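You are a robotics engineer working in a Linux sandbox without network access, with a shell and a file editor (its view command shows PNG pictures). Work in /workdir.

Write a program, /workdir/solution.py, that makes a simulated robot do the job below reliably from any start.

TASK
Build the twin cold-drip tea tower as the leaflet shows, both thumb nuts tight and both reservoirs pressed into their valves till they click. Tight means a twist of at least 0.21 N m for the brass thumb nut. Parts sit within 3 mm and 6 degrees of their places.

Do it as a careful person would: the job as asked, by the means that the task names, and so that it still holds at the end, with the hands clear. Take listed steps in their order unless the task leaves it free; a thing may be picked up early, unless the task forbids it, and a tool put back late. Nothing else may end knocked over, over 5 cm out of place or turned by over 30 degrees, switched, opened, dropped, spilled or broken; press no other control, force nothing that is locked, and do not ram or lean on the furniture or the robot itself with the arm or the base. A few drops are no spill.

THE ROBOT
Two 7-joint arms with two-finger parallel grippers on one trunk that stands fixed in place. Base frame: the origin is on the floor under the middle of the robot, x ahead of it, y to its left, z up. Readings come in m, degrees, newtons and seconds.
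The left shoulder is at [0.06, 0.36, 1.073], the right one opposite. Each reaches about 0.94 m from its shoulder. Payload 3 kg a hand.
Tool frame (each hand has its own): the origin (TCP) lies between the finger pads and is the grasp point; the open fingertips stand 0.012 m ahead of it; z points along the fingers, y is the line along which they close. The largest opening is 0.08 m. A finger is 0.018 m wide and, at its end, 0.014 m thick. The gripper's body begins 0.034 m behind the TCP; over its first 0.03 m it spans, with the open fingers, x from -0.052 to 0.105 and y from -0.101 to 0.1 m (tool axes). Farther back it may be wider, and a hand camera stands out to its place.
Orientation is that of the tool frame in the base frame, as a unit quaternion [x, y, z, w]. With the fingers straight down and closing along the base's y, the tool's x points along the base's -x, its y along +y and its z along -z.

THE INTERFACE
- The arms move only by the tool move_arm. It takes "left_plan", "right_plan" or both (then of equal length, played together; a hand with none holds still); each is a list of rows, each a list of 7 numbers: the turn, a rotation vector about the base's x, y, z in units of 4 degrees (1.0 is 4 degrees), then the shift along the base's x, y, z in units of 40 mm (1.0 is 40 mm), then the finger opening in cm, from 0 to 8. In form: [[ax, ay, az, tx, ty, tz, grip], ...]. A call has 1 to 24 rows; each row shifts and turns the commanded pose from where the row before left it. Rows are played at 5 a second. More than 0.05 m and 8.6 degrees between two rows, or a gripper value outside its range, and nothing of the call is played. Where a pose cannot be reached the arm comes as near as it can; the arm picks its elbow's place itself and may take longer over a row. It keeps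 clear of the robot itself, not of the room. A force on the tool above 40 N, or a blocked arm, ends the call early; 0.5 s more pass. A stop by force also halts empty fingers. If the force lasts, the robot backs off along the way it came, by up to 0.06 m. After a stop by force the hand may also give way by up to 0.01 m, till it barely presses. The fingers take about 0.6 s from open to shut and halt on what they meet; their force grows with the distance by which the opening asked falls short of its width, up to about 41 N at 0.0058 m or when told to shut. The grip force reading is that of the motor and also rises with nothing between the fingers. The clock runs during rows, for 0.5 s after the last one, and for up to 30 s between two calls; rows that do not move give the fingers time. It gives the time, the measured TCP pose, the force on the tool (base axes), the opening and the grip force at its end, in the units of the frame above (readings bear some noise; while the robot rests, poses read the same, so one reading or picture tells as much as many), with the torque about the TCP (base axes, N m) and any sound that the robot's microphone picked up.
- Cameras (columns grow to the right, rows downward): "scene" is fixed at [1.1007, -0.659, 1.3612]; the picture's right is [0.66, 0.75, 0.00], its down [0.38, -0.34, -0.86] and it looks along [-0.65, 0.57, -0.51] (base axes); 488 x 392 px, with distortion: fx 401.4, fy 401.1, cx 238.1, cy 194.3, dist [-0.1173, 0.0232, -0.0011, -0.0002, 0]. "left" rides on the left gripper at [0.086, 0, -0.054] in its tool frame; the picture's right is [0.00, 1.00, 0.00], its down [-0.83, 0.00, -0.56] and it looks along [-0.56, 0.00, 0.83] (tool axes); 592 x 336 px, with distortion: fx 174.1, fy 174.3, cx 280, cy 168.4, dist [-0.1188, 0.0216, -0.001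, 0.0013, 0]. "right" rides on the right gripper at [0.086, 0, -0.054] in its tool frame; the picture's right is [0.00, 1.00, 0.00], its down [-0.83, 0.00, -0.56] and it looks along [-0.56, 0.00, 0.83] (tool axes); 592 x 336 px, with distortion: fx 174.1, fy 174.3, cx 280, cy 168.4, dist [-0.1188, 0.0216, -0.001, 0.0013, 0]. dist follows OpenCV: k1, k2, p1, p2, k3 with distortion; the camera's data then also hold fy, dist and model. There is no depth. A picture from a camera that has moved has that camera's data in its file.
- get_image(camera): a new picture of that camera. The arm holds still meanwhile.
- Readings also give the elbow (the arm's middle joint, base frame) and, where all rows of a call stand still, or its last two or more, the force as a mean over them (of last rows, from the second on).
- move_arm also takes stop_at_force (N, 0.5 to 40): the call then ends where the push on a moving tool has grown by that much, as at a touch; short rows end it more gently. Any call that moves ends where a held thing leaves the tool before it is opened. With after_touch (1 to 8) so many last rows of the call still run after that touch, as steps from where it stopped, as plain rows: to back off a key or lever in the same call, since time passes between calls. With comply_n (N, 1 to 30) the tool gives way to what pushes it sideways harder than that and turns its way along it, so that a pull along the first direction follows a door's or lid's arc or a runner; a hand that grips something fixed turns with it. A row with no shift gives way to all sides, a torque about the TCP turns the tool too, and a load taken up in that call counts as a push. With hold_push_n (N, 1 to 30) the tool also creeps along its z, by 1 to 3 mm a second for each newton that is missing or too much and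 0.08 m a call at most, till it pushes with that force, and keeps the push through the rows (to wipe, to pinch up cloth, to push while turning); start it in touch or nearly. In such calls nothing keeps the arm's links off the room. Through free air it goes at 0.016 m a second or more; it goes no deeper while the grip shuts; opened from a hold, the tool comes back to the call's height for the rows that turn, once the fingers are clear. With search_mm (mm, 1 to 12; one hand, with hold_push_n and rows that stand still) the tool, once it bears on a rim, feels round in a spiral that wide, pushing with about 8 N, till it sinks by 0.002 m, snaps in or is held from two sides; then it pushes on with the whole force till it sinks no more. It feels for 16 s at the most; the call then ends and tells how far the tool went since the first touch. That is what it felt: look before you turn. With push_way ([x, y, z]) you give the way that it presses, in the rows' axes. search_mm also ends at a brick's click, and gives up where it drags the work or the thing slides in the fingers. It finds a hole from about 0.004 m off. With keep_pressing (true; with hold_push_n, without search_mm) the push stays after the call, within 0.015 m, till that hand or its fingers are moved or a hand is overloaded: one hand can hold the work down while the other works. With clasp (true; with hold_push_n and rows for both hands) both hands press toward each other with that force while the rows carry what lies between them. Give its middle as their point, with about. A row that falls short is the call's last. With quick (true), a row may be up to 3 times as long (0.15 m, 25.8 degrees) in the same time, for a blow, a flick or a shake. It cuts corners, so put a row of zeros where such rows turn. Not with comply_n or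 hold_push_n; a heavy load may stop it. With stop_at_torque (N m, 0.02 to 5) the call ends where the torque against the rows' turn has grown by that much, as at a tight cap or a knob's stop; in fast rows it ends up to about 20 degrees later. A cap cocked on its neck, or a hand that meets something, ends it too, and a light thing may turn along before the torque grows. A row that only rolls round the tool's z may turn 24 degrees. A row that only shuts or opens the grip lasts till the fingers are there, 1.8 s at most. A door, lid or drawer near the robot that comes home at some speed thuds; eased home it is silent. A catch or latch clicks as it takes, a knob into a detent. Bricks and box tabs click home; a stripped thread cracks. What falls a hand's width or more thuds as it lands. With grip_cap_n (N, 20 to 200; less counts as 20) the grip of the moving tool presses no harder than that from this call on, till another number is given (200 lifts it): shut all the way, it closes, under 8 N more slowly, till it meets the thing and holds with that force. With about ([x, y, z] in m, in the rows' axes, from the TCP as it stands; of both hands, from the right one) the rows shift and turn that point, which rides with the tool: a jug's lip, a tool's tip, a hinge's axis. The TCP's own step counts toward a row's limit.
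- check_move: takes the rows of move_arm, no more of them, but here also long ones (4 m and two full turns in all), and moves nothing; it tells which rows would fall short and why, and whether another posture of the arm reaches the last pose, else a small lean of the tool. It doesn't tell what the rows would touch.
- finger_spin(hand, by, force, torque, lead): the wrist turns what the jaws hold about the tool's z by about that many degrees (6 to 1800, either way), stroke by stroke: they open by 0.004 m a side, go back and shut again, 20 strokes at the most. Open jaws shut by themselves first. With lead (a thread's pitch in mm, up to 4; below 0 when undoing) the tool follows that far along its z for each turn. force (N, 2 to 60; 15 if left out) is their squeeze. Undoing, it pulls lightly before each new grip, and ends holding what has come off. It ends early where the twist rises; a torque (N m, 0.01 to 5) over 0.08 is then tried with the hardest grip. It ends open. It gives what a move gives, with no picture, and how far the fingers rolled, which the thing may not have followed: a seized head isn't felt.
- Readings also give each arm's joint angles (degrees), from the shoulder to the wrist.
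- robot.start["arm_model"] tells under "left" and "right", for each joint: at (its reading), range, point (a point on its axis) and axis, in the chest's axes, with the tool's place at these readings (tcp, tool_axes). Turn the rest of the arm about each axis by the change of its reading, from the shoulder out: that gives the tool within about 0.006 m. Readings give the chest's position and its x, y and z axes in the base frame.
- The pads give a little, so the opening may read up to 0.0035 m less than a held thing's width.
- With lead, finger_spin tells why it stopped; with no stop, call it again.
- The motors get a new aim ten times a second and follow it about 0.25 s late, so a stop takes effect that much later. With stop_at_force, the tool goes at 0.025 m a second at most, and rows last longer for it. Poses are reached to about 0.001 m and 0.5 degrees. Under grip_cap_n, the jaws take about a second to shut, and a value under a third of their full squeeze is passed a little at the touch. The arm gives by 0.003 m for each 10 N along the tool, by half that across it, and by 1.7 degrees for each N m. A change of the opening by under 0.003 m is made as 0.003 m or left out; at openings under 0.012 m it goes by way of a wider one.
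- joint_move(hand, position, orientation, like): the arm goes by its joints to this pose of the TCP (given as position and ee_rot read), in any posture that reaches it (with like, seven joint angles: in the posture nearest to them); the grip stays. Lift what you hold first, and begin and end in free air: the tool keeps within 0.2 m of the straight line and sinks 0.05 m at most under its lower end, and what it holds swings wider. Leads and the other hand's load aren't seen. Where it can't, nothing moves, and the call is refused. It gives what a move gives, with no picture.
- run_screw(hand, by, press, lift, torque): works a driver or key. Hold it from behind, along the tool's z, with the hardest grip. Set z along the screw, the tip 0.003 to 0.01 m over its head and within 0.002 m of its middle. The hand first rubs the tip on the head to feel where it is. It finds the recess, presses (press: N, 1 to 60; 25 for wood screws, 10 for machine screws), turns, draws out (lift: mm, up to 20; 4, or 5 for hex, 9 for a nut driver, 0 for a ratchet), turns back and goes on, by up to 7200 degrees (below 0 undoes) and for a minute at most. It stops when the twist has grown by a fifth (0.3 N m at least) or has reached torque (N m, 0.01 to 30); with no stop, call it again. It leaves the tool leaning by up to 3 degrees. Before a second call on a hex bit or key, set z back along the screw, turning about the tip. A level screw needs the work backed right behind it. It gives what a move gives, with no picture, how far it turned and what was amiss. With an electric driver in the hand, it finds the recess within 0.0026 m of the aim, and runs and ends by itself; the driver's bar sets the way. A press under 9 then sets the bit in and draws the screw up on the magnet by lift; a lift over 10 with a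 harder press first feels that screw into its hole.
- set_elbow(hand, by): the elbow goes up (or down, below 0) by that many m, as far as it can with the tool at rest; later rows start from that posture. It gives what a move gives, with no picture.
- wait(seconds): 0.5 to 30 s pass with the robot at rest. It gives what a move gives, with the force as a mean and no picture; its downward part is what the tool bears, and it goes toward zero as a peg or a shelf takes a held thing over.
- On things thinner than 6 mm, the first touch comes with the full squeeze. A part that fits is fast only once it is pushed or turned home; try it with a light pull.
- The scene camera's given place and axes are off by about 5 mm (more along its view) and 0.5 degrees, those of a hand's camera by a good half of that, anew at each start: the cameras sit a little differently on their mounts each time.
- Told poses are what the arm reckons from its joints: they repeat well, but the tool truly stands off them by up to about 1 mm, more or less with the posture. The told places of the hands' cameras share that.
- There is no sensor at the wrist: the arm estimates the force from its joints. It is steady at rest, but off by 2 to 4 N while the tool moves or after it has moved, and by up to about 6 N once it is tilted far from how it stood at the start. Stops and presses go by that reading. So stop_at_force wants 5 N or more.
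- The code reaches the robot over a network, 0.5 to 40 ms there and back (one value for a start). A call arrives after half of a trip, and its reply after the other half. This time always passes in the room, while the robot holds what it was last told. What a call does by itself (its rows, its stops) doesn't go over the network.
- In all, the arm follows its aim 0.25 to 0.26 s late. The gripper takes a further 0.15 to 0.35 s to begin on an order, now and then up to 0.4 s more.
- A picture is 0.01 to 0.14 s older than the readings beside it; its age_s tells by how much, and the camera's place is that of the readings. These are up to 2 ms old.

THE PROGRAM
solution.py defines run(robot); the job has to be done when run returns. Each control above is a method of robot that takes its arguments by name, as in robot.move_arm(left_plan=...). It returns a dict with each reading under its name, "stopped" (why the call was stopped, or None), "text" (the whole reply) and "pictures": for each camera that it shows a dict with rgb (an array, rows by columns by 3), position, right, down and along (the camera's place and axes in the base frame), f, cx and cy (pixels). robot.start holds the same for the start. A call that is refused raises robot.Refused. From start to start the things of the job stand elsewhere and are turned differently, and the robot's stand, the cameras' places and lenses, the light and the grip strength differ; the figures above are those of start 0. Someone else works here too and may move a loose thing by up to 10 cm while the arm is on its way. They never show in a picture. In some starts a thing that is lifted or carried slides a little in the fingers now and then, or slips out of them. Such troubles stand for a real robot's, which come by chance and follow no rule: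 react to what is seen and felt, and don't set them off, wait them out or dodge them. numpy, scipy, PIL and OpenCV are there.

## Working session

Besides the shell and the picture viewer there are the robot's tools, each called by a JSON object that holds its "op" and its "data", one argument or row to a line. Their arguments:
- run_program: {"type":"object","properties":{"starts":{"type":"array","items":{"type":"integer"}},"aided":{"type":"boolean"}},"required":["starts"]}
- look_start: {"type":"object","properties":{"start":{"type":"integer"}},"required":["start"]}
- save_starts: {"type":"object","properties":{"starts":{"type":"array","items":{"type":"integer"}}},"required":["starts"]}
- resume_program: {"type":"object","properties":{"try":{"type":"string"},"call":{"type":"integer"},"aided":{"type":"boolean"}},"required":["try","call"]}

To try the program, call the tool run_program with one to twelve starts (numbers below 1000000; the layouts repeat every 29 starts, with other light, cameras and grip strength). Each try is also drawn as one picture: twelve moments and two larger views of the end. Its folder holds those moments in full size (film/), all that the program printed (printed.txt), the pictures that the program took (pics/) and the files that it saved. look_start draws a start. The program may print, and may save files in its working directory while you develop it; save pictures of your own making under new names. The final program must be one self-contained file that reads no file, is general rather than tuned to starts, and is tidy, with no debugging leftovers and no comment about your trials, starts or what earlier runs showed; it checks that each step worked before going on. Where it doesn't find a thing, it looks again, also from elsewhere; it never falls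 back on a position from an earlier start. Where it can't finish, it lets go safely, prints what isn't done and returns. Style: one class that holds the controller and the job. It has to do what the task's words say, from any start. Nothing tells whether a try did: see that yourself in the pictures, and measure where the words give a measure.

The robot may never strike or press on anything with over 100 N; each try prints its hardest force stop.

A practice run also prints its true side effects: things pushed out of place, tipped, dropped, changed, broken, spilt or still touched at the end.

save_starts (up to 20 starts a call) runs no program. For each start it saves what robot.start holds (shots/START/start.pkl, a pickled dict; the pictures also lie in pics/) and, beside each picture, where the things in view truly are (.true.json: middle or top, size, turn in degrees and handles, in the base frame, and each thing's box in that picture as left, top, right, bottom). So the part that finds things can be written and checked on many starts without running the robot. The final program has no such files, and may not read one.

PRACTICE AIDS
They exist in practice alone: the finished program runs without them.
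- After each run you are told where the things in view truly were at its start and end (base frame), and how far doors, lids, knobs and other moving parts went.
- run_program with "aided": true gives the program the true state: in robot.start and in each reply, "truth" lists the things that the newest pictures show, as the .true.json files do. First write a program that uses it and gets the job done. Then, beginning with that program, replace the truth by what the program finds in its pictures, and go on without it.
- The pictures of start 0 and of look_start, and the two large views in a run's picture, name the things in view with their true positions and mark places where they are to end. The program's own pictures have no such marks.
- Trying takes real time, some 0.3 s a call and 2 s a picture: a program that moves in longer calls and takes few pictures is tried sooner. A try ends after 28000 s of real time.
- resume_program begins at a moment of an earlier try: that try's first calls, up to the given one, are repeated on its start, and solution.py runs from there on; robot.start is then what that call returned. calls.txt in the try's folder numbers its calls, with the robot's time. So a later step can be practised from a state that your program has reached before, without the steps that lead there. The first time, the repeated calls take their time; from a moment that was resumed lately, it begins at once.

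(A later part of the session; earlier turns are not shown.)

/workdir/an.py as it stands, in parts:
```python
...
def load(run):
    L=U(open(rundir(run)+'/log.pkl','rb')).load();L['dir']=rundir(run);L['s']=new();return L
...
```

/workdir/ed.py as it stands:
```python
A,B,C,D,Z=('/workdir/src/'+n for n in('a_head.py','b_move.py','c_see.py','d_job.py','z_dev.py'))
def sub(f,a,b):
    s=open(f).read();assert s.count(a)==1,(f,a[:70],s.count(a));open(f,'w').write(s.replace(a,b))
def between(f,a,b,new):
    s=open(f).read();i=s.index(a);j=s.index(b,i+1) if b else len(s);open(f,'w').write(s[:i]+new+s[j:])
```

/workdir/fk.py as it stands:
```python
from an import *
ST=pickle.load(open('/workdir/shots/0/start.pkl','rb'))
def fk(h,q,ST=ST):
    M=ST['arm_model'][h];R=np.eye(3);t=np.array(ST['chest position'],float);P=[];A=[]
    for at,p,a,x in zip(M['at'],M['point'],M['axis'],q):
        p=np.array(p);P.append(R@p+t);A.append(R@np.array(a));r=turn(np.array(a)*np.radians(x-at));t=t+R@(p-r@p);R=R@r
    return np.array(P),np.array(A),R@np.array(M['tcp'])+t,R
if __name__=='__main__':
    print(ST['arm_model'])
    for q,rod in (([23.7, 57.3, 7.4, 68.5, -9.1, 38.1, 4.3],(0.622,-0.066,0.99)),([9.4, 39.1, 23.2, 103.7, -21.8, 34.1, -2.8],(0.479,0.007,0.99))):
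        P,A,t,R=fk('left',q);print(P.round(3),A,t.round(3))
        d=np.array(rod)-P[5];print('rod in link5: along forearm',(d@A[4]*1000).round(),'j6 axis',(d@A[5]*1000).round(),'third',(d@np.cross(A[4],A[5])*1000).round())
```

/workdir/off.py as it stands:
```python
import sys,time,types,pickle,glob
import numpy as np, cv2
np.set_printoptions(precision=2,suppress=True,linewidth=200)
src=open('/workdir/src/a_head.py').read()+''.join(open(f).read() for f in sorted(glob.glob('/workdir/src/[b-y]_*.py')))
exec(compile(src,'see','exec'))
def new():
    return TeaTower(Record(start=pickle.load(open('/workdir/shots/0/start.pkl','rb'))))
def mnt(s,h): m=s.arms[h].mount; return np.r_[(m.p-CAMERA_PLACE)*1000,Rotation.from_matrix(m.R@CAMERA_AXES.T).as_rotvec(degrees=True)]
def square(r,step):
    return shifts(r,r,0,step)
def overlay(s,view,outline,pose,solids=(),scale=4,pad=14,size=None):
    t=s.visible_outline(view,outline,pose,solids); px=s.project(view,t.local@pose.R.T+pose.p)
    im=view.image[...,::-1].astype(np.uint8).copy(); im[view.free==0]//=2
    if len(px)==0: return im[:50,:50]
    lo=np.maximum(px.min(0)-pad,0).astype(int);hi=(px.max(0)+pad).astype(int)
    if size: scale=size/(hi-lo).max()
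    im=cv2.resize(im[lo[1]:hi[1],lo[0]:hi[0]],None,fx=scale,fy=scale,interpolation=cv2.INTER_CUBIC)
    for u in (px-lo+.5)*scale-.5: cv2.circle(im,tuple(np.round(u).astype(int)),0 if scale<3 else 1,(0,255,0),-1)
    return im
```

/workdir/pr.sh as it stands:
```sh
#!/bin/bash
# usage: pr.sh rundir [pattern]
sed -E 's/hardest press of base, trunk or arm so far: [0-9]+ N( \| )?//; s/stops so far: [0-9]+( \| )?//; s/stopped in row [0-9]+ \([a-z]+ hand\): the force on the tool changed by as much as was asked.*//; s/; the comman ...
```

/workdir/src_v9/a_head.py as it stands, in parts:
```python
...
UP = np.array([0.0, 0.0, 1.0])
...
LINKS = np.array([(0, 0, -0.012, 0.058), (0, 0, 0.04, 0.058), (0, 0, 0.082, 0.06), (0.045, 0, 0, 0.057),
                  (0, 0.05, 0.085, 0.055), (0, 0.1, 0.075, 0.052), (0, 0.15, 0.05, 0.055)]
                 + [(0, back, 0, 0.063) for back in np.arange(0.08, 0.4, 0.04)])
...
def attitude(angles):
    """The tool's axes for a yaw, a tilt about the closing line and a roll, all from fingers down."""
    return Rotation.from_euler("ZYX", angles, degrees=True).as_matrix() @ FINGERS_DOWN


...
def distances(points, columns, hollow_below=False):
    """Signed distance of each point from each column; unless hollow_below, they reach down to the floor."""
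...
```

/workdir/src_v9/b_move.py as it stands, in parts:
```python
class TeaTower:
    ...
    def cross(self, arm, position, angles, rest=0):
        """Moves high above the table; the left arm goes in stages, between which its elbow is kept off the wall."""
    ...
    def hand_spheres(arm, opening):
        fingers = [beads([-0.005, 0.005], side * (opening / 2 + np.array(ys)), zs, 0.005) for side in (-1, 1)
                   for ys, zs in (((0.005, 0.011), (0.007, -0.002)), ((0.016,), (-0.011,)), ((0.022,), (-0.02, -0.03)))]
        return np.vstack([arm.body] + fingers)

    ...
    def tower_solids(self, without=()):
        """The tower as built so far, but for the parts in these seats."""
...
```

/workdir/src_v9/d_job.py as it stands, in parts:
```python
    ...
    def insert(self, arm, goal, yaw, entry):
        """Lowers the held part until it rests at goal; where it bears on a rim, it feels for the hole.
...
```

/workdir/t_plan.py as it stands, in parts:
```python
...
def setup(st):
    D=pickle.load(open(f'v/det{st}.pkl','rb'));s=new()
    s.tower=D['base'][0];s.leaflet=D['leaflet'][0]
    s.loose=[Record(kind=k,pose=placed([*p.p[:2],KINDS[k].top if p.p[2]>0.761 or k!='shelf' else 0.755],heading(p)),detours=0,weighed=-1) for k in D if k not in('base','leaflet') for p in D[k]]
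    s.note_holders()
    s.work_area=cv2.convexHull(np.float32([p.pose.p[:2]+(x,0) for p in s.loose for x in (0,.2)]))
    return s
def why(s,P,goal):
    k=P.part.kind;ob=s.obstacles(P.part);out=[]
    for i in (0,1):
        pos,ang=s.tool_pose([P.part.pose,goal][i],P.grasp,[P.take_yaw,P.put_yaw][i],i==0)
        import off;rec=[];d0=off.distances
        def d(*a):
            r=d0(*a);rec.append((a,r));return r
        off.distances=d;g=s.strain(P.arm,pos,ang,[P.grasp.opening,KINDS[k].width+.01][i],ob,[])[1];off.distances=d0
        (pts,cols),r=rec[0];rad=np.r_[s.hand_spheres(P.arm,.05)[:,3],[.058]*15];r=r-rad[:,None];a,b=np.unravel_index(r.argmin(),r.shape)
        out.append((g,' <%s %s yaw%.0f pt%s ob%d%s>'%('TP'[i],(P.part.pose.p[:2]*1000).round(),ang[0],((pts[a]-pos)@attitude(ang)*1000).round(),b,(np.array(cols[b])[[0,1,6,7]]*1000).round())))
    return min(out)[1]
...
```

```bash
cd /workdir; export OMP_NUM_THREADS=1; cat > /tmp/w3.py <<'E'
import sys;sys.path.insert(0,'/workdir')
from fk import *
rows=pickle.load(open('/tmp/w.pkl','rb'));s=new()
def phis(arm,position,axes,eps,floor,n=3):
    down = axes[:, 2];flange=position - 0.207 * down
    e=(flange - arm.shoulder) * (1, 1, 0);e-=down*(e@down);e/=np.linalg.norm(e);l=np.cross(e,down);out=e
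    for i in range(n):
        centre = flange - 0.088 * out
        stretch = np.linalg.norm(centre - arm.shoulder)
        line = (centre - arm.shoulder) / stretch
        lift = (UP - line * line[2]) / np.hypot(*line[:2])
        bend = np.arccos(min(1.0, (stretch ** 2 + 0.3928 ** 2 - 0.3266 ** 2) / (2 * stretch * 0.3928)))
        forearm = line * np.cos(bend + 0.2116) - lift * np.sin(bend + 0.2116)
        a,b=forearm@e,forearm@l
        if i==0: ab=(a,b)
        phi=np.arctan2(b,max(a+eps,floor));out=e*np.cos(phi)+l*np.sin(phi)
    return np.degrees(phi),e,l,flange,ab
if __name__=='__main__':
  out=[];seen=set()
  for run,i,h,by,q,P,A,t,R,ang in rows:
    if run<'022' or by in('sweep','calibrate','tighten') or run=='024_start41' and i>700: continue
    key=(run,h,*(t*1e3//15),*(np.array(ang)//8))
    if key in seen: continue
    seen.add(key)
    a=s.arms[h];p0,e,l,fl,ab=phis(a,t,R,.8,0);o=fl-P[5];real=np.degrees(np.arctan2(o@l,o@e))
    out.append((run,i,h,by,q.round(),(t*1e3).round(),np.round(ang),np.round(ab,2),round(real),np.round([p0]+[phis(a,t,R,*x)[0] for x in((0,.1),(0,.2),(.1,.15),(.1,.3))])))
  E=np.abs([o[-1]-o[-2] for o in out]);print(len(E));print(np.percentile(E,[50,90,99,100],axis=0))
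  for o in sorted(out,key=lambda o:o[7][0]):
    if o[7][0]<0.3 and (abs(o[7][1])>.07 or abs(o[-2])>20): print(*o)
E
python /tmp/w3.py
```

```text
2399
[[ 2.    2.    2.    2.    2.  ]
 [ 7.    6.    6.    6.    6.  ]
 [20.   17.02 15.   14.   15.  ]
 [46.   47.   47.   46.   46.  ]]
033_start83 94 left fit_in [ 51.  33. -18. 127. -39. -13.  43.] [537. -37. 834.] [-36. -32.  -0.] [-0.23 -0.05] -37 [ -4. -19. -10. -13.  -7.]
025_start61 83 left fit_in [ 44.  45. -12. 106. -24. -12.  31.] [644. -82. 834.] [-33. -40.  -0.] [-0.21 -0.06] -25 [ -5. -24. -12. -16.  -9.]
025_start61 81 left fit_in [ 43.  43. -11. 107. -25. -10.  31.] [643. -83. 852.] [-33. -40.  -0.] [-0.19 -0.05] -25 [ -5. -24. -12. -15.  -8.]
033_start83 92 left fit_in [ 49.  29. -16. 128. -40. -11.  43.] [536. -38. 853.] [-36. -32.  -0.] [-0.19 -0.05] -37 [ -4. -19. -10. -13.  -7.]
025_start61 89 left inspect [ 41.  39.  -8. 108. -25.  -7.  29.] [644. -84. 885.] [-33. -40.  -0.] [-0.13 -0.05] -23 [ -4. -24. -11. -15.  -8.]
027_start76 192 left fit_in [ 38.  36.  -8. 119. -24.  -7.  28.] [616.  -6. 834.] [-29. -32.   0.] [-0.13 -0.05] -22 [ -4. -21. -11. -14.  -8.]
027_start76 476 right inspect [ 43.  -7.   3. 152.  28.  -7. -24.] [ 461.  -23. 1024.] [ 40. -41.   0.] [-0.13 -0.  ] -23 [-0. -4. -1. -1. -1.]
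033_start83 100 left inspect [ 40.  24.  -7. 129. -41.  -6.  40.] [536. -36. 884.] [-36. -32.  -0.] [-0.13 -0.03] -36 [ -3. -16.  -7.  -9.  -5.]
029_start78 93 left fit_in [ 43.  36.  -7. 118. -28.  -6.  31.] [568. -73. 833.] [-36. -31.  -0.] [-0.12 -0.04] -25 [ -3. -19. -10. -13.  -7.]
027_start76 190 left fit_in [ 36.  33.  -6. 120. -24.  -5.  27.] [615.  -6. 854.] [-30. -32.   0.] [-0.1  -0.04] -22 [ -3. -19.  -9. -12.  -7.]
029_start78 91 left fit_in [ 42.  33.  -6. 120. -28.  -4.  31.] [567. -71. 853.] [-36. -31.  -0.] [-0.09 -0.04] -25 [ -3. -20. -10. -12.  -7.]
029_start78 99 left inspect [ 39.  29.  -2. 121. -28.  -2.  28.] [567. -72. 883.] [-37. -32.  -0.] [-0.05 -0.04] -23 [ -3. -19.  -8. -11.  -6.]
028_start68 566 left approach [ 50.  20.  -8. 144. -28.  -1.  37.] [409.  -1. 816.] [-34. -16.   0.] [-0.03 -0.06] -23 [ -4. -25. -14. -18. -10.]
026_start63 365 right approach [ 12.  46.  -6. 102. -36.   2.  45.] [ 774. -231.  811.] [  0. -31.  -0.] [-0.01  0.11] 31 [ 7. 38. 23. 28. 17.]
026_start37 311 left approach [ 30.  49. -14. 104.  -8.   2.  32.] [735. 151. 767.] [  2. -27.  -0.] [ 0.04 -0.15] -9 [ -9. -51. -30. -37. -23.]
026_start37 410 left approach [ 15.  48.  -2. 101. -46.   8.  60.] [735. 150. 768.] [  2. -26.  -0.] [ 0.05 -0.15] -37 [ -9. -49. -29. -34. -22.]
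026_start37 506 left approach [ 24.  49. -10. 103. -27.   4.  47.] [735. 151. 768.] [  1. -27.   0.] [ 0.05 -0.16] -23 [-10. -52. -31. -37. -23.]
027_start85 451 left grip [  20.   34.  -10.  128.  -15.    4. -148.] [630. 246. 773.] [-176.   16.   -2.] [ 0.05 -0.11] -14 [ -7. -41. -24. -28. -17.]
027_start85 449 left approach [  20.   34.   -9.  127.  -15.    4. -148.] [630. 246. 772.] [-176.   16.   -2.] [ 0.07 -0.11] -13 [ -7. -41. -23. -26. -17.]
026_start37 308 left approach [ 30.  44. -14. 107.  -8.   5.  32.] [735. 151. 808.] [  2. -27.  -0.] [ 0.1  -0.15] -8 [ -9. -49. -30. -29. -22.]
026_start37 353 left approach [ 18.  43.  -3. 105. -36.   9.  52.] [735. 152. 808.] [  1. -26.  -0.] [ 0.1  -0.15] -29 [ -8. -46. -29. -28. -21.]
026_start37 380 left approach [ 16.  43.  -1. 104. -40.  10.  54.] [734. 151. 809.] [  1. -26.   0.] [ 0.11 -0.15] -31 [ -8. -43. -29. -27. -21.]
026_start63 362 right approach [  7.  32.   1. 109. -34.   9.  41.] [ 763. -230.  911.] [ -1. -32.   0.] [0.11 0.1 ] 26 [ 6. 37. 21. 20. 15.]
026_start37 407 left approach [ 13.  43.   1. 104. -43.  11.  56.] [736. 152. 808.] [  1. -26.   0.] [ 0.12 -0.15] -33 [ -8. -42. -28. -26. -21.]
027_start85 446 left approach [  21.   28.  -10.  129.  -15.    8. -149.] [630. 244. 812.] [-176.   16.   -2.] [ 0.14 -0.11] -12 [ -6. -31. -23. -20. -17.]
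032_start65 360 left insert [  2.  23.  31. 136.  39.  13. -92.] [509.  62. 838.] [-84. -24.  -0.] [0.16 0.33] 31 [17. 50. 49. 41. 40.]
026_start63 90 left topple [  12.   56.   -4.   82.  -29.   13. -135.] [847. 219. 810.] [-172.   32.    0.] [ 0.19 -0.15] -21 [ -8. -30. -30. -22. -22.]
027_start76 140 left set_down [ 51.  29.   8. 129.  47.  19.  72.] [ 341. -100.  782.] [59. 20.  0.] [0.2 0.3] 38 [16. 44. 44. 37. 37.]
022_start34 318 right approach [ 10.  18.   7. 145.  20.  13. -70.] [ 509. -225.  806.] [69. -8.  0.] [ 0.21 -0.11] -15 [ -6. -22. -22. -17. -17.]
023_start63 50 left topple [ 21.  54.  -4.  78. -74.  27. -77.] [834. 130. 843.] [-159.   48.    0.] [ 0.22 -0.45] -47 [-22. -52. -52. -44. -44.]
026_start63 70 left topple [  5.  60.  22.  76.  13.  12. -47.] [840.  59. 844.] [-46. -40.   0.] [0.22 0.24] 11 [12. 38. 38. 30. 30.]
023_start63 62 left approach [ 33.  25.   4. 134. -26.  16.  66.] [465.  33. 792.] [ 5. -8.  0.] [ 0.24 -0.09] -20 [ -5. -17. -17. -13. -13.]
025_start61 70 left approach [  9.  72.  18.  60.   8.  14. -38.] [872.  62. 803.] [-40. -40.  -0.] [0.25 0.19] 8 [ 9. 30. 30. 23. 23.]
025_start61 72 left grip [  9.  72.  18.  60.   8.  14. -38.] [873.  64. 805.] [-40. -40.   0.] [0.25 0.19] 8 [ 9. 30. 30. 23. 23.]
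026_start37 306 left approach [ 31.  31. -15. 111.  -9.  15.  30.] [732. 152. 909.] [  2. -27.   0.] [ 0.25 -0.14] -6 [ -7. -22. -22. -17. -17.]
025_start61 67 left approach [  9.  66.  18.  64.   9.  14. -37.] [872.  63. 843.] [-40. -40.   0.] [0.26 0.18] 8 [ 9. 28. 28. 22. 22.]
026_start37 501 left approach [ 19.  30.  -3. 109. -24.  17.  41.] [733. 151. 911.] [  2. -26.  -0.] [ 0.26 -0.13] -17 [ -6. -21. -21. -16. -16.]
033_start83 79 left approach [ 13.  61.  10.  75.  15.  15. -38.] [829.  75. 803.] [-40. -32.  -0.] [0.26 0.16] 11 [ 8. 25. 25. 19. 19.]
033_start83 665 left approach [  3.  12.  12. 163.  29.  18.  18.] [346. 280. 770.] [32. 16.  0.] [0.26 0.18] 24 [ 9. 29. 29. 23. 23.]
026_start63 49 right topple [  -6.   45.   14.   96.   68.   30. -116.] [ 774. -235.  828.] [ 60. -46.   0.] [ 0.27 -0.56] -47 [-25. -52. -52. -46. -46.]
032_start65 355 left insert [ 16.  20.  17. 135.  25.  17. -79.] [510.  64. 838.] [-86. -16.   0.] [0.27 0.22] 19 [10. 30. 30. 25. 25.]
033_start83 667 left grip [  2.  12.  13. 163.  30.  19.  17.] [345. 280. 770.] [32. 16. -0.] [0.27 0.19] 24 [10. 29. 29. 24. 24.]
026_start37 405 left approach [  8.  31.  10. 108. -37.  21.  48.] [732. 150. 910.] [  2. -26.   0.] [ 0.28 -0.13] -25 [ -6. -19. -19. -15. -15.]
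032_start65 345 left insert [ 19.  19.  14. 135.  27.  18. -79.] [509.  66. 846.] [-86. -16.   0.] [0.28 0.21] 20 [10. 29. 29. 24. 24.]
032_start65 352 left insert [ 16.  20.  16. 134.  24.  19. -80.] [511.  64. 839.] [-89. -16.   0.] [0.29 0.21] 18 [10. 29. 29. 23. 23.]
```

```bash
cd /workdir; export OMP_NUM_THREADS=1; python - <<'E'
from ed import *
between(B,"    @staticmethod\n    def wrist(","            centre = position - 0.207",'''    @staticmethod
    def wrist(arm, position, axes, swung=False):
        """Where the wrist and the elbow stand for a tool pose, with the elbow up.

        The straighter the wrist, the more freely it swings round the tool's axis; swung gives the far end of that.
        """
        down, outward = axes[:, 2], (position - 0.207 * axes[:, 2] - arm.shoulder) * (1, 1, 0)
        forearm = outward = outward / np.linalg.norm(outward)
        ahead = outward - down * (outward @ down)
        ahead /= np.linalg.norm(ahead)
        for _ in range(3 + swung):
            out = forearm + (max(0.0, 0.1 - forearm @ ahead) * ahead if swung else 0.8 * outward)
            out = out - down * (out @ down)
            out /= np.linalg.norm(out)
''')
between(B,"        wrist, hand, body = self.wrist(arm, position, axes), self","        centres[body:len(hand), 2]",'''        hand, body = self.hand_spheres(arm, opening), len(arm.body)
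        wrists = [self.wrist(arm, position, axes, swung) for swung in (False, True)]
        centres = np.vstack([hand[:, :3] @ axes.T + position] + [
            wrist.centre + LINKS[:, :3] @ [wrist.out, -wrist.forearm, -arm.side * wrist.left] for wrist in wrists])
        radii = np.r_[hand[:, 3], LINKS[:, 3], LINKS[:, 3]][:, None]
''')
E
sed -i 's/\[.058\]\*15/[.058]*30/' t_plan.py
cat > /tmp/p3.py <<'E'
import sys;sys.path.insert(0,'/workdir')
from t_plan import *
s=setup(1)
for x in s.seats: x.filled=x.step<6
arm=s.arms['right']
for z,a in ((.76,(110.6,-24,0,525,-166)),(.76,(100,-24,0,453,-152)),(.775,(100,-24,0,453,-152)),(.80,(100,-24,0,453,-152)),(.8,(64,-16,0,452,-151)),(.83,(64,-16,0,452,-151)),(.763,(120,-28,0,453,-152))):
    p=np.array([a[3]/1e3,a[4]/1e3,z]);R=attitude(a[:3])
    for sw in (0,1):
        w=s.wrist(arm,p,R,sw);c=w.centre+LINKS[:,:3]@[w.out,-w.forearm,-arm.side*w.left]
        d=distances(c,s.tower_solids())-LINKS[:,3:]
        print(z,a,'centre',(w.centre*1e3).round(),'gaps',(d.min(1)*1e3).round()[:7])
E
python /tmp/p3.py; grep -h TWIST runs/02[2-9]*/printed.txt runs/03[0-3]*/printed.txt | cut -c1-230; (python t_plan.py 1 0 3 5 7 9 11 13 15 17 19 21 23 25 27 > /tmp/pa.txt 2>&1 &  python t_plan.py 2 4 6 8 10 12 14 16 18 20 22 24 26 28 > /tmp/pb.txt 2>&1 &)
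```

```text
0.76 (110.6, -24, 0, 525, -166) centre [ 468. -242.  964.] gaps [105.  57.  19.  97.  49.  94. 138.]
0.76 (110.6, -24, 0, 525, -166) centre [ 479. -209.  976.] gaps [ 72.  30.  -3.  81.  36.  83. 128.]
0.76 (100, -24, 0, 453, -152) centre [ 381. -227.  959.] gaps [ 91.  43.   5.  85.  38.  84. 129.]
0.76 (100, -24, 0, 453, -152) centre [ 407. -178.  979.] gaps [ 39.   6. -17.  61.  28.  78. 119.]
0.775 (100, -24, 0, 453, -152) centre [ 380. -229.  974.] gaps [ 92.  46.  12.  85.  50.  98. 143.]
0.775 (100, -24, 0, 453, -152) centre [ 404. -181.  993.] gaps [ 43.  13.  -7.  62.  42.  91. 132.]
0.8 (100, -24, 0, 453, -152) centre [ 380. -231.  998.] gaps [ 96.  54.  27.  88.  71. 120. 165.]
0.8 (100, -24, 0, 453, -152) centre [ 398. -188. 1015.] gaps [ 56.  29.  15.  69.  65. 110. 155.]
0.8 (64, -16, 0, 452, -151) centre [ 341. -215.  985.] gaps [ 84.  42.  16.  63.  56. 103. 149.]
0.8 (64, -16, 0, 452, -151) centre [ 351. -158. 1001.] gaps [ 31.  -5. -19.  38.  33.  86. 136.]
0.83 (64, -16, 0, 452, -151) centre [ 342. -217. 1014.] gaps [ 90.  54.  34.  72.  82. 132. 179.]
0.83 (64, -16, 0, 452, -151) centre [ 351. -157. 1031.] gaps [ 42.  19.   8.  50.  61. 114. 164.]
0.763 (120, -28, 0, 453, -152) centre [ 417. -236.  969.] gaps [ 99.  52.  16.  89.  51.  97. 141.]
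0.763 (120, -28, 0, 453, -152) centre [ 429. -201.  981.] gaps [ 63.  22.  -8.  72.  34.  84. 129.]
  TWIST True [0.12, 0.12, 0.26, 0.23, 0.2, 0.35, 0.3, 0.32, -0.15]
  TWIST True [-0.05, 0.21, 0.45, 0.38, -0.07]
  TWIST -0.06 [-0.03, -0.03, -0.02, 0.0, 0.01, 0.03, 0.26, 0.23, 0.29, 0.18, 0.15, 0.13, 0.08, 0.07, 0.04, 0.08, -0.03, 0.01, -0.03, -0.1, -0.12, -0.06, 0.02]
  TWIST -0.03 [-0.05, -0.05, -0.09, -0.06, -0.08, -0.1, 0.18, 0.12, 0.12, 0.18, 0.12, 0.13, 0.08, 0.06, 0.18, 0.12, 0.04, 0.1, -0.05, -0.05, -0.16, -0.14, -0.11]
  TWIST 0.07 [-0.02, -0.1, -0.1, -0.04, 0.0, 0.09, 0.28, 0.21, 0.21, 0.16, 0.21, 0.18, 0.05, 0.06, 0.14, 0.23, 0.08, 0.12, 0.17, 0.1, -0.04, -0.15, -0.13]
  TWIST -0.13 [0.02, 0.03, -0.02, -0.04, -0.02, 0.05, 0.26, 0.26, 0.26, 0.34, 0.24, 0.11, 0.05, 0.15, 0.17, 0.06, -0.12, 0.04, 0.06, -0.18, -0.19, -0.23, -0.11]
  TWIST 0.00 [-0.1, -0.1, -0.12, -0.12, -0.12, -0.11, -0.12, -0.11, -0.12, -0.11, -0.11, -0.12, -0.12, -0.11, -0.11, -0.12, -0.11, -0.11, -0.11, -0.11, -0.11, -0.11, -0.11]
  TWIST -0.00 [-0.12, -0.11, -0.12, -0.12, -0.12, -0.11, -0.12, -0.12, -0.12, -0.11, -0.12, -0.12, -0.11, -0.11, -0.11, -0.11, -0.11, -0.12, -0.12, -0.12, -0.12, -0.12, -0.12]
  TWIST 0.01 [-0.12, -0.12, -0.12, -0.11, -0.11, -0.11, -0.11, -0.12, -0.11, -0.12, -0.12, -0.11, -0.11, -0.11, -0.12, -0.11, -0.11, -0.11, -0.11, -0.11, -0.11, -0.11, -0.11]
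  TWIST 0.01 [-0.11, -0.11, -0.11, -0.11, -0.11, -0.11, -0.11, -0.11, -0.11, -0.11, -0.11, -0.11, -0.11, -0.11, -0.11, -0.11, -0.1, -0.11, -0.11, -0.11, -0.1, -0.1, -0.1]
  TWIST 0.01 [-0.1, -0.1, -0.1, -0.1, -0.1, -0.1, -0.1, -0.1, -0.1, -0.1, -0.1, -0.09, -0.09, -0.09, -0.09, -0.09, -0.09, -0.09, -0.09, -0.09, -0.08, -0.09, -0.09]
  TWIST 0.01 [-0.09, -0.09, -0.09, -0.09, -0.08, -0.08, -0.08, -0.08, -0.08, -0.08, -0.09, -0.08, -0.09, -0.08, -0.08, -0.08, -0.08, -0.08, -0.08, -0.08, -0.08, -0.08, -0.08]
  TWIST -0.00 [0.03, 0.03, 0.02, 0.02, 0.03, 0.02, 0.03, 0.02, 0.03, 0.02, 0.02, 0.02, 0.02, 0.02, 0.02, 0.02, 0.02, 0.02, 0.02, 0.02, 0.03, 0.03, -0.1]
  TWIST 0.00 [-0.1, -0.1, -0.1, -0.09, -0.1, -0.1, -0.1, -0.09, -0.1, -0.09, -0.1, -0.09, -0.09, -0.09, -0.1, -0.1, -0.1, -0.1, -0.1, -0.1, -0.09, -0.09, -0.09]
  TWIST -0.00 [-0.08, -0.08, -0.09, -0.08, -0.08, -0.09, -0.09, -0.09, -0.09, -0.09, -0.09, -0.09, -0.09, -0.08, -0.08, -0.08, -0.08, -0.09, -0.09, -0.08, -0.08, -0.09, -0.08]
  TWIST -0.00 [-0.08, -0.09, -0.09, -0.08, -0.09, -0.09, -0.09, -0.09, -0.09, -0.09, -0.09, -0.08, -0.08, -0.09, -0.08, -0.09, -0.08, -0.09, -0.08, -0.09, -0.09, -0.09, -0.08]
  TWIST 0.00 [-0.08, -0.08, -0.08, -0.08, -0.08, -0.08, -0.08, -0.08, -0.08, -0.08, -0.08, -0.08, -0.08, -0.08, -0.09, -0.08, -0.08, -0.08, -0.08, -0.08, -0.08, -0.08, -0.08]
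  TWIST -0.00 [-0.09, -0.09, -0.08, -0.08, -0.09, -0.09, -0.09, -0.08, -0.09, -0.08, -0.08, -0.08, -0.09, -0.09, -0.09, -0.09, -0.09, -0.09, -0.09, -0.09, -0.09, -0.09, -0.1]
  TWIST 0.01 [-0.06, -0.01, -0.05, -0.2, -0.17, -0.16, 0.09, 0.2, 0.13, 0.14, 0.16, 0.1, 0.09, 0.12, 0.18, 0.08, 0.08, -0.01, -0.04, -0.01, -0.19, -0.1, -0.11]
  TWIST -0.06 [-0.05, -0.09, 0.01, -0.08, -0.13, -0.05, 0.19, 0.24, 0.14, 0.04, 0.1, -0.04, 0.08, 0.06, 0.1, -0.13, -0.01, -0.03, -0.03, -0.13, -0.12, -0.24, -0.1]
  TWIST 0.00 [-0.09, -0.13, -0.05, -0.03, -0.1, 0.0, 0.2, 0.07, 0.16, 0.15, 0.12, 0.13, 0.17, 0.08, 0.13, 0.07, 0.01, -0.04, -0.01, -0.06, -0.15, -0.09, -0.03]
  TWIST -0.07 [0.04, -0.02, -0.12, -0.04, -0.02, 0.06, 0.19, 0.25, 0.12, 0.12, 0.08, 0.1, 0.16, 0.09, -0.1, -0.14, -0.11, -0.04, -0.06, 0.0, -0.12, -0.21, -0.05]
  TWIST -0.04 [-0.04, -0.04, -0.1, -0.11, -0.12, -0.02, 0.2, 0.25, 0.16, 0.2, 0.06, 0.11, 0.18, 0.14, -0.08, 0.06, 0.03, 0.03, -0.08, -0.1, -0.12, -0.2, -0.1]
  TWIST 0.32 [0.0, -0.08, -0.12, -0.05, -0.06, 0.04, 0.22, 0.23, 0.19, 0.31, 0.29, 0.0]
  TWIST -0.12 [0.0, 0.15, -0.02, -0.04, 0.22, 0.15, 0.34, 0.39, 0.28, 0.27, -0.03, 0.15, 0.34, 0.43, 0.31, 0.21, 0.14, 0.04, 0.01, -0.16, -0.01, -0.06, 0.04]
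  TWIST 0.05 [0.1, 0.18, 0.15, 0.09, 0.08, 0.11, 0.36, 0.49, 0.44, 0.3, 0.29, 0.3, 0.33, 0.17, 0.12, 0.27, 0.21, 0.13, 0.05, 0.26, 0.12, 0.26, 0.21]
  TWIST -0.04 [-0.06, -0.02, 0.1, 0.26, 0.01, 0.04, 0.46, 0.27, 0.24, 0.27, 0.19, 0.23, 0.34, 0.14, 0.11, 0.09, 0.05, 0.27, -0.02, 0.09, 0.03, -0.01, 0.03]
  TWIST -0.13 [0.08, -0.02, 0.08, 0.03, 0.17, 0.33, 0.28, 0.27, 0.17, 0.29, 0.38, 0.3, 0.2, 0.38, -0.09, 0.15, 0.11, 0.13, 0.02, -0.13, -0.05, -0.1, -0.03]
  TWIST -0.24 [0.12, 0.1, 0.21, 0.1, 0.19, 0.3, 0.27, 0.37, 0.19, 0.24, 0.27, 0.16, 0.08, 0.04, 0.19, 0.07, 0.08, 0.04, -0.03, -0.14, -0.27, 0.05, 0.12]
  TWIST 0.36 [0.06, -0.16, -0.03, -0.01, 0.06, 0.2, 0.26, 0.37, 0.32, 0.43, 0.13]
  TWIST -0.08 [0.05, 0.1, 0.13, 0.05, -0.08, -0.09, 0.22, 0.19, 0.37, 0.33, 0.31, 0.34, 0.34, -0.05, 0.06, 0.1, 0.24, 0.14, 0.07, 0.11, -0.14, -0.17, 0.0]
  TWIST 0.31 [-0.04, -0.01, 0.1, 0.1, 0.08, 0.06, 0.21, 0.36, 0.36, 0.4, 0.31, 0.03]
  TWIST 0.38 [0.08, 0.01, 0.19, 0.01, 0.06, 0.08, -0.01, 0.06, 0.52, 0.37, 0.11] [28.1, 28.1, 28.1, 39.1]
  TWIST 0.44 [0.1, -0.27, -0.07, -0.08, 0.11, -0.05, -0.02, 0.12, 0.49, 0.34, 0.11] [29.3, 29.3, 29.3, 39.1]
  TWIST 0.32 [-0.07, -0.06, -0.04, 0.01, 0.03, -0.06, -0.02, 0.08, 0.3, 0.3, -0.07] [28.2, 28.2, 28.2, 39.4]
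  TWIST 0.45 [-0.29, -0.01, -0.02, -0.08, -0.01, -0.06, -0.03, -0.08, 0.34, 0.47, -0.01] [28.2, 28.2, 28.2, 39.4]
  TWIST 0.29 [-0.03, -0.04, 0.07, 0.07, 0.1, 0.05, 0.11, 0.04, 0.23, 0.35, 0.28, 0.3, 0.34, 0.39, 0.34, 0.21, 0.45, 0.28, 0.39, 0.35, -0.02] [28.4, 28.4, 28.4, 28.4, 28.4, 28.4, 28.4, 28.6, 28.6, 28.6, 28.6, 28.6, 28.9, 38.9]
  TWIST 0.34 [-0.07, 0.01, 0.06, 0.19, 0.03, -0.08, 0.01, -0.06, -0.01, 0.05, 0.15, 0.04, 0.11, 0.43, 0.34, 0.02] [28.1, 28.1, 28.1, 28.1, 28.1, 28.1, 28.1, 28.4, 39.4]
  TWIST 0.34 [-0.01, 0.09, 0.09, -0.06, -0.12, -0.03, -0.12, -0.08, 0.1, 0.14, 0.22, 0.37, 0.02] [28.0, 28.0, 28.0, 28.0, 28.0, 39.0]
  TWIST 0.33 [-0.01, -0.09, -0.13, 0.04, 0.04, 0.0, -0.06, -0.11, 0.11, 0.09, 0.08, 0.25, 0.36, -0.12] [28.0, 28.0, 28.0, 28.0, 28.0, 28.0, 39.0]
  TWIST 0.38 [0.1, 0.05, 0.04, 0.0, 0.02, 0.09, 0.06, -0.17, 0.37, 0.29, 0.55, 0.06] [28.1, 28.1, 28.1, 28.1, 39.1]
  TWIST 0.34 [0.18, 0.01, -0.02, 0.04, -0.03, 0.03, -0.05, 0.04, 0.25, 0.24, 0.43, 0.03] [28.1, 28.2, 28.2, 28.2, 39.3]
  TWIST 0.32 [0.08, 0.0, 0.04, 0.07, 0.0, 0.03, -0.03, -0.01, 0.25, 0.34, 0.35, 0.02] [28.0, 28.0, 28.0, 28.0, 38.9]
  TWIST 0.50 [-0.01, 0.09, 0.08, -0.09, 0.11, -0.03, 0.02, 0.16, 0.48, 0.55, 0.06] [28.0, 28.0, 28.0, 39.2]
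  TWIST 0.36 [-0.11, -0.16, -0.15, -0.15, -0.09, -0.04, -0.16, -0.17, 0.08, 0.22, 0.26, -0.08] [28.1, 28.1, 28.1, 28.1, 39.2]
  TWIST 0.45 [-0.24, -0.16, -0.09, -0.01, -0.03, -0.02, -0.04, 0.12, 0.28, 0.55, -0.08] [28.4, 28.4, 28.4, 39.2]
  TWIST 0.36 [-0.1, -0.08, 0.09, 0.0, -0.03, -0.17, -0.32, -0.36, -0.09, -0.04, 0.08, 0.23, 0.31, -0.08] [28.1, 28.1, 28.1, 28.1, 28.1, 28.1, 39.1]
  TWIST 0.32 [-0.16, -0.07, -0.08, -0.13, -0.19, -0.29, -0.13, -0.19, 0.1, 0.05, 0.26, -0.16] [28.4, 28.4, 28.4, 28.4, 39.4]
  TWIST 0.32 [0.02, -0.01, 0.01, 0.01, 0.03, 0.05, 0.01, -0.01, 0.18, 0.22, 0.25, 0.44, 0.07] [28.2, 28.2, 28.2, 28.2, 28.2, 39.3]
  TWIST 0.31 [0.06, 0.07, 0.05, 0.04, 0.09, 0.09, 0.11, 0.3, 0.37, 0.34, 0.38, 0.25, 0.53, 0.08] [28.2, 28.2, 28.2, 28.2, 28.2, 28.2, 39.3]
  TWIST 0.39 [0.09, 0.08, 0.08, 0.06, 0.05, 0.08, 0.1, 0.05, 0.5, 0.42, 0.07] [28.1, 28.1, 28.1, 39.0]
  TWIST 0.33 [0.03, 0.09, 0.07, 0.1, 0.08, 0.04, -0.01, 0.16, 0.27, 0.29, 0.48, 0.04] [28.2, 28.2, 28.2, 28.2, 39.2]
  TWIST 0.34 [-0.2, -0.19, -0.22, -0.19, -0.29, -0.2, -0.33, -0.25, -0.13, 0.05, 0.13, -0.21] [28.1, 28.1, 28.1, 28.1, 39.1]
  TWIST 0.36 [-0.29, -0.17, -0.13, -0.15, -0.15, -0.08, -0.24, -0.27, 0.01, 0.21, 0.21, -0.28] [28.1, 28.1, 28.1, 28.1, 39.1]
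```

```bash
cd /workdir; while pgrep -f t_plan.py >/dev/null; do sleep 5; done & sleep 400; cat /tmp/pa.txt /tmp/pb.txt | sort -n | cut -c1-420
```

```text
0  shel:l,t14,a5,s-5,r4 shallow,g3 filt:l,t-40,g6 shel:l,t0,a-5,s0,r0,g5 nut:r,t-8,g7 nut:r,t24,g7 T29
1  shel:l,t0,a35,s0,r0,g5 shel:l,t-16,a-45,s-5,r4 shallow,g6 nut:r,t32,g7 nut:r,t-32,g3 T28
2  shel:l,t10,a15,s0,r4 shallow,g4 shel:l,t0,a-5,s0,r0,g5 nut:r,t-16,g7 nut:r,t-24,g7 lid:l,t40,g11 T30
3  beak:l,t-40,g6 shel:l,t0,a25,s0,r0,g5 [@3 rese:r,t24,g14 [ 805. -125.]->[700.  41.]] [@3 nut:r,t-32,g3 [ 885. -149.]->[ 400. -180.]] spac:l,t-40,g10 shel:l,t16,a-5,s-11,r6 shallow,g4 nut:r,t24,g7 T77
4  beak:r,t34 shallow,g4 shel:l,t0,a35,s0,r0,g5 shel:l,t-22,a-45,s5,r-4 shallow,g6 nut:r,t24,g7 nut:r,t-24,g7 T31
5  shel:l,t0,a25,s0,r0,g5 shel:l,t0,a-5,s0,r0,g5 nut:r,t16,g7 nut:r,t-24,g7 T29
6  shel:l,t10,a25,s0,r0,g3 shel:l,t0,a-5,s0,r0,g5 nut:r,t-16,g7 nut:r,t32,g7 T26
7  shel:l,t20,a-5,s-5,r4,g3 [@5 shel:l,t-22,g20 [854.  96.]->[813. 114.]] shel:l,t0,a5,s0,r4,g31 nut:r,t-8,g7 nut:r,t-16,g7 T28
8  beak:r,t34 shallow,g4 shel:l,t0,a25,s0,r0,g5 shel:l,t0,a-15,s0,r0,g5 nut:r,t16,g7 lid:l,t40,g11 T26
9  shel:l,t0,a25,s0,r0,g5 shel:l,t0,a-5,s0,r0,g5 nut:r,t32,g7 T28
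10  [@0 filt:r,t44,g3 [901. -43.]->[860. -60.]] shel:l,t0,a25,s0,r0,g5 shel:l,t14,a45,s-5,r6 shallow,g4 nut:r,t-24,g7 nut:r,t-24,g7 T44
11  shel:l,t8,a25,s0,r4 shallow,g4 shel:l,t0,a-5,s0,r0,g5 nut:l,t24,g7 nut:r,t-24,g7 T26
12  shel:l,t0,a35,s0,r0,g5 [@5 rese:r,t16,g14 [ 742. -149.]->[581.  34.]] shel:l,t0,a-45,s0,r0,g5 nut:r,t48,g7 T129
13  shel:l,t0,a25,s0,r0,g5 shel:l,t0,a-5,s0,r0,g5 nut:r,t-16,g7 nut:r,t-24,g7 T27
14  [@0 nut:r,t-16,g8 [ 596. -170.]->[ 800. -100.]] shel:l,t0,a25,s0,r0,g5 shel:l,t0,a5,s0,r0,g5 nut:r,t32,g7 nut:r,t32,g7 T64
15  shel:l,t0,a25,s0,r0,g5 shel:l,t-10,a-45,s-5,r4,g24 nut:r,t-16,g7 T25
16  <T [904. -90.] yaw58 pt[ 12.  51. -44.] ob32[ 813. -120.   28.  824.]> beak:r,t-46 shallow,g0 shel:l,t0,a45,s0,r0,g5 spac:l,t-40,g10 shel:l,t0,a-35,s0,r0,g4 nut:r,t-24,g7 T35
17  shel:l,t0,a35,s0,r0,g5 shel:l,t0,a-5,s0,r0,g5 nut:r,t-16,g7 T27
19  shel:l,t0,a25,s0,r0,g5 shel:l,t0,a-5,s0,r0,g5 nut:r,t32,g7 T25
21  shel:l,t8,a25,s0,r2 shallow,g6 shel:l,t0,a-5,s0,r0,g5 nut:l,t16,g7 nut:r,t32,g7 lid:l,t40,g11 T26
23  shel:l,t0,a25,s0,r0,g5 shel:l,t0,a-5,s0,r0,g5 nut:r,t-8,g7 nut:r,t32,g7 T29
```

```bash
cd /workdir; sleep 100; cat /tmp/pa.txt /tmp/pb.txt | sort -n | tail -11 | cut -c1-420; for r in 025_start45 025_start61 024_start41 028_start72 028_start68; do echo == $r; ./pr.sh $r 'TAKE' | grep -E 'beaker|nut|spot|spacer' | grep -v 'gap 6.0 $' | cut -c1-150; done
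```

```text
17  shel:l,t0,a35,s0,r0,g5 shel:l,t0,a-5,s0,r0,g5 nut:r,t-16,g7 T27
18  shel:l,t-2,a35,s0,r0 shallow,g4 spac:r,t-40,g10 shel:l,t14,a45,s-5,r6 shallow,g4 nut:r,t-8,g7 nut:r,t-24,g7 T27
19  shel:l,t0,a25,s0,r0,g5 shel:l,t0,a-5,s0,r0,g5 nut:r,t32,g7 T25
20  shel:l,t0,a35,s0,r0,g5 shel:l,t-22,a-45,s5,r-4 shallow,g5 nut:r,t-24,g7 lid:l,t40,g11 T28
21  shel:l,t8,a25,s0,r2 shallow,g6 shel:l,t0,a-5,s0,r0,g5 nut:l,t16,g7 nut:r,t32,g7 lid:l,t40,g11 T26
22  shel:l,t0,a25,s0,r0,g5 filt:r,t-40,g6 shel:l,t0,a-5,s0,r0,g5 nut:r,t-16,g7 lid:l,t40,g11 T24
23  shel:l,t0,a25,s0,r0,g5 shel:l,t0,a-5,s0,r0,g5 nut:r,t-8,g7 nut:r,t32,g7 T29
24  shel:l,t0,a25,s0,r0,g5 shel:l,t0,a-45,s0,r0,g5 nut:r,t32,g7 T26
25  shel:l,t0,a35,s0,r0,g5 shel:l,t10,a45,s0,r0,g3 nut:r,t-24,g7 nut:r,t24,g7 T27
26  shel:l,t-2,a45,s0,r0 shallow,g5 shel:l,t16,a25,s-5,r4 shallow,g6 nut:r,t-8,g7 nut:r,t32,g7 T27
27  shel:l,t0,a45,s0,r0,g5 shel:l,t16,a5,s5,r-2 shallow,g6 nut:r,t32,g7 T32
== 025_start45
TAKE #34 t44 real77 beaker right [ 495. -183.  806.] tilt 24 along 0 aside 0 roll 0 yaws -18 38 gap 18.2 
TAKE #60 t93 real153 beaker right [904. -92. 805.] tilt -46 along -4 aside 0 roll 0 yaws 58 90 gap 0.7 
TAKE #274 t419 real812 spacer left [804. -38. 832.] tilt -16 along 0 aside 0 roll 0 yaws -16 -44 gap 7.3 
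TAKE #308 t472 real927 spacer left [878.  -6. 831.] tilt -40 along 0 aside 0 roll 0 yaws -44 -33 gap 9.7 
TAKE #437 t812 real1699 nut right [ 661. -192.  757.] tilt -16 along 0 aside 0 roll 0 yaws 112 24 gap 6.9 
== 025_start61
TAKE #34 t43 real88 beaker right [ 390. -177.  806.] tilt 24 along 0 aside 0 roll 0 yaws 41 34 gap 18.3 
TAKE #59 t98 real153 beaker left [872.  63. 806.] tilt -40 along 0 aside 0 roll 0 yaws -40 -33 gap 6.7 
TAKE #188 t302 real599 reservoir right [ 802. -130.  822.] tilt 24 along 0 aside 0 roll 0 yaws -79 37 gap 13.9 spot [601.  45. 843.]
TAKE #209 t347 real707 nut right [ 882. -153.  757.] tilt -32 along 0 aside 0 roll 0 yaws 58 149 gap 3.5 spot [ 380. -180.  757.]
TAKE #289 t468 real963 spacer left [798. -26. 832.] tilt -16 along 0 aside 0 roll 0 yaws -8 -45 gap 7.7 
TAKE #323 t519 real1078 spacer left [881. -15. 832.] tilt -40 along 0 aside 0 roll 0 yaws -33 -35 gap 7.6 
TAKE #454 t855 real1816 nut right [ 638. -205.  757.] tilt -16 along 0 aside 0 roll 0 yaws 103 22 gap 6.9 
== 024_start41
TAKE #34 t45 real97 beaker right [ 607. -192.  806.] tilt 24 along 0 aside 0 roll 0 yaws 21 37 gap 18.1 
TAKE #59 t109 real175 beaker right [359. -30. 807.] tilt 8 along 0 aside 0 roll 0 yaws 92 -43 gap 5.6 
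TAKE #248 t430 real802 spacer left [718. -24. 833.] tilt 0 along 0 aside 0 roll 0 yaws -2 -36 gap 5.0 
TAKE #281 t491 real899 spacer right [ 814. -158.  832.] tilt 0 along 0 aside 0 roll 0 yaws 15 38 gap 5.0 
TAKE #312 t523 real980 spacer right [ 814. -158.  833.] tilt 0 along 0 aside 0 roll 0 yaws 15 38 gap 5.0 
TAKE #345 t594 real1105 reservoir right [ 742. -150.  822.] tilt 16 along 0 aside 0 roll 0 yaws -27 49 gap 14.3 spot [581.  33. 844.]
TAKE #866 t1360 real2653 nut right [828. -68. 758.] tilt 44 along 0 aside 0 roll 0 yaws -95 -34 gap 7.2 
== 028_start72
TAKE #43 t51 real110 nut right [ 596. -170.  758.] tilt -16 along 0 aside 0 roll 0 yaws 23 115 gap 9.0 spot [ 800. -100.  757.]
TAKE #62 t110 real189 beaker right [285.  71. 807.] tilt 24 along 0 aside 0 roll 0 yaws 62 40 gap 19.8 
TAKE #89 t148 real253 beaker right [ 786. -206.  806.] tilt 8 along 0 aside 0 roll 0 yaws 12 -41 gap 5.6 
TAKE #290 t433 real803 spacer right [767. -20. 832.] tilt 0 along 0 aside 0 roll 0 yaws 26 28 gap 5.0 
TAKE #322 t478 real883 spacer right [696. -46. 832.] tilt 16 along 0 aside 0 roll 0 yaws 54 41 gap 7.7 
TAKE #407 t592 real1115 nut right [ 539. -169.  757.] tilt -24 along 0 aside 0 roll 0 yaws 126 41 gap 7.2 
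TAKE #471 t836 real1664 nut right [ 800. -100.  757.] tilt 32 along 0 aside 0 roll 0 yaws -93 28 gap 7.4 
== 028_start68
TAKE #38 t46 real87 beaker right [ 407. -111.  806.] tilt 24 along 0 aside 0 roll 0 yaws 48 41 gap 19.9 
TAKE #64 t93 real156 beaker right [ 795. -112.  806.] tilt -8 along 0 aside 0 roll 0 yaws 43 221 gap 5.0 
TAKE #265 t372 real691 spacer left [793.  68. 832.] tilt -16 along 0 aside 0 roll 0 yaws -14 -29 gap 7.7 
TAKE #300 t420 real790 spacer left [886.  96. 832.] tilt -32 along 0 aside 0 roll 0 yaws -38 -40 gap 9.8 
TAKE #383 t536 real1030 nut right [ 681. -108.  757.] tilt -16 along 0 aside 0 roll 0 yaws 82 41 gap 6.9 
TAKE #442 t768 real1555 nut right [603. -95. 757.] tilt -24 along 0 aside 0 roll 0 yaws 122 30 gap 7.2 
```

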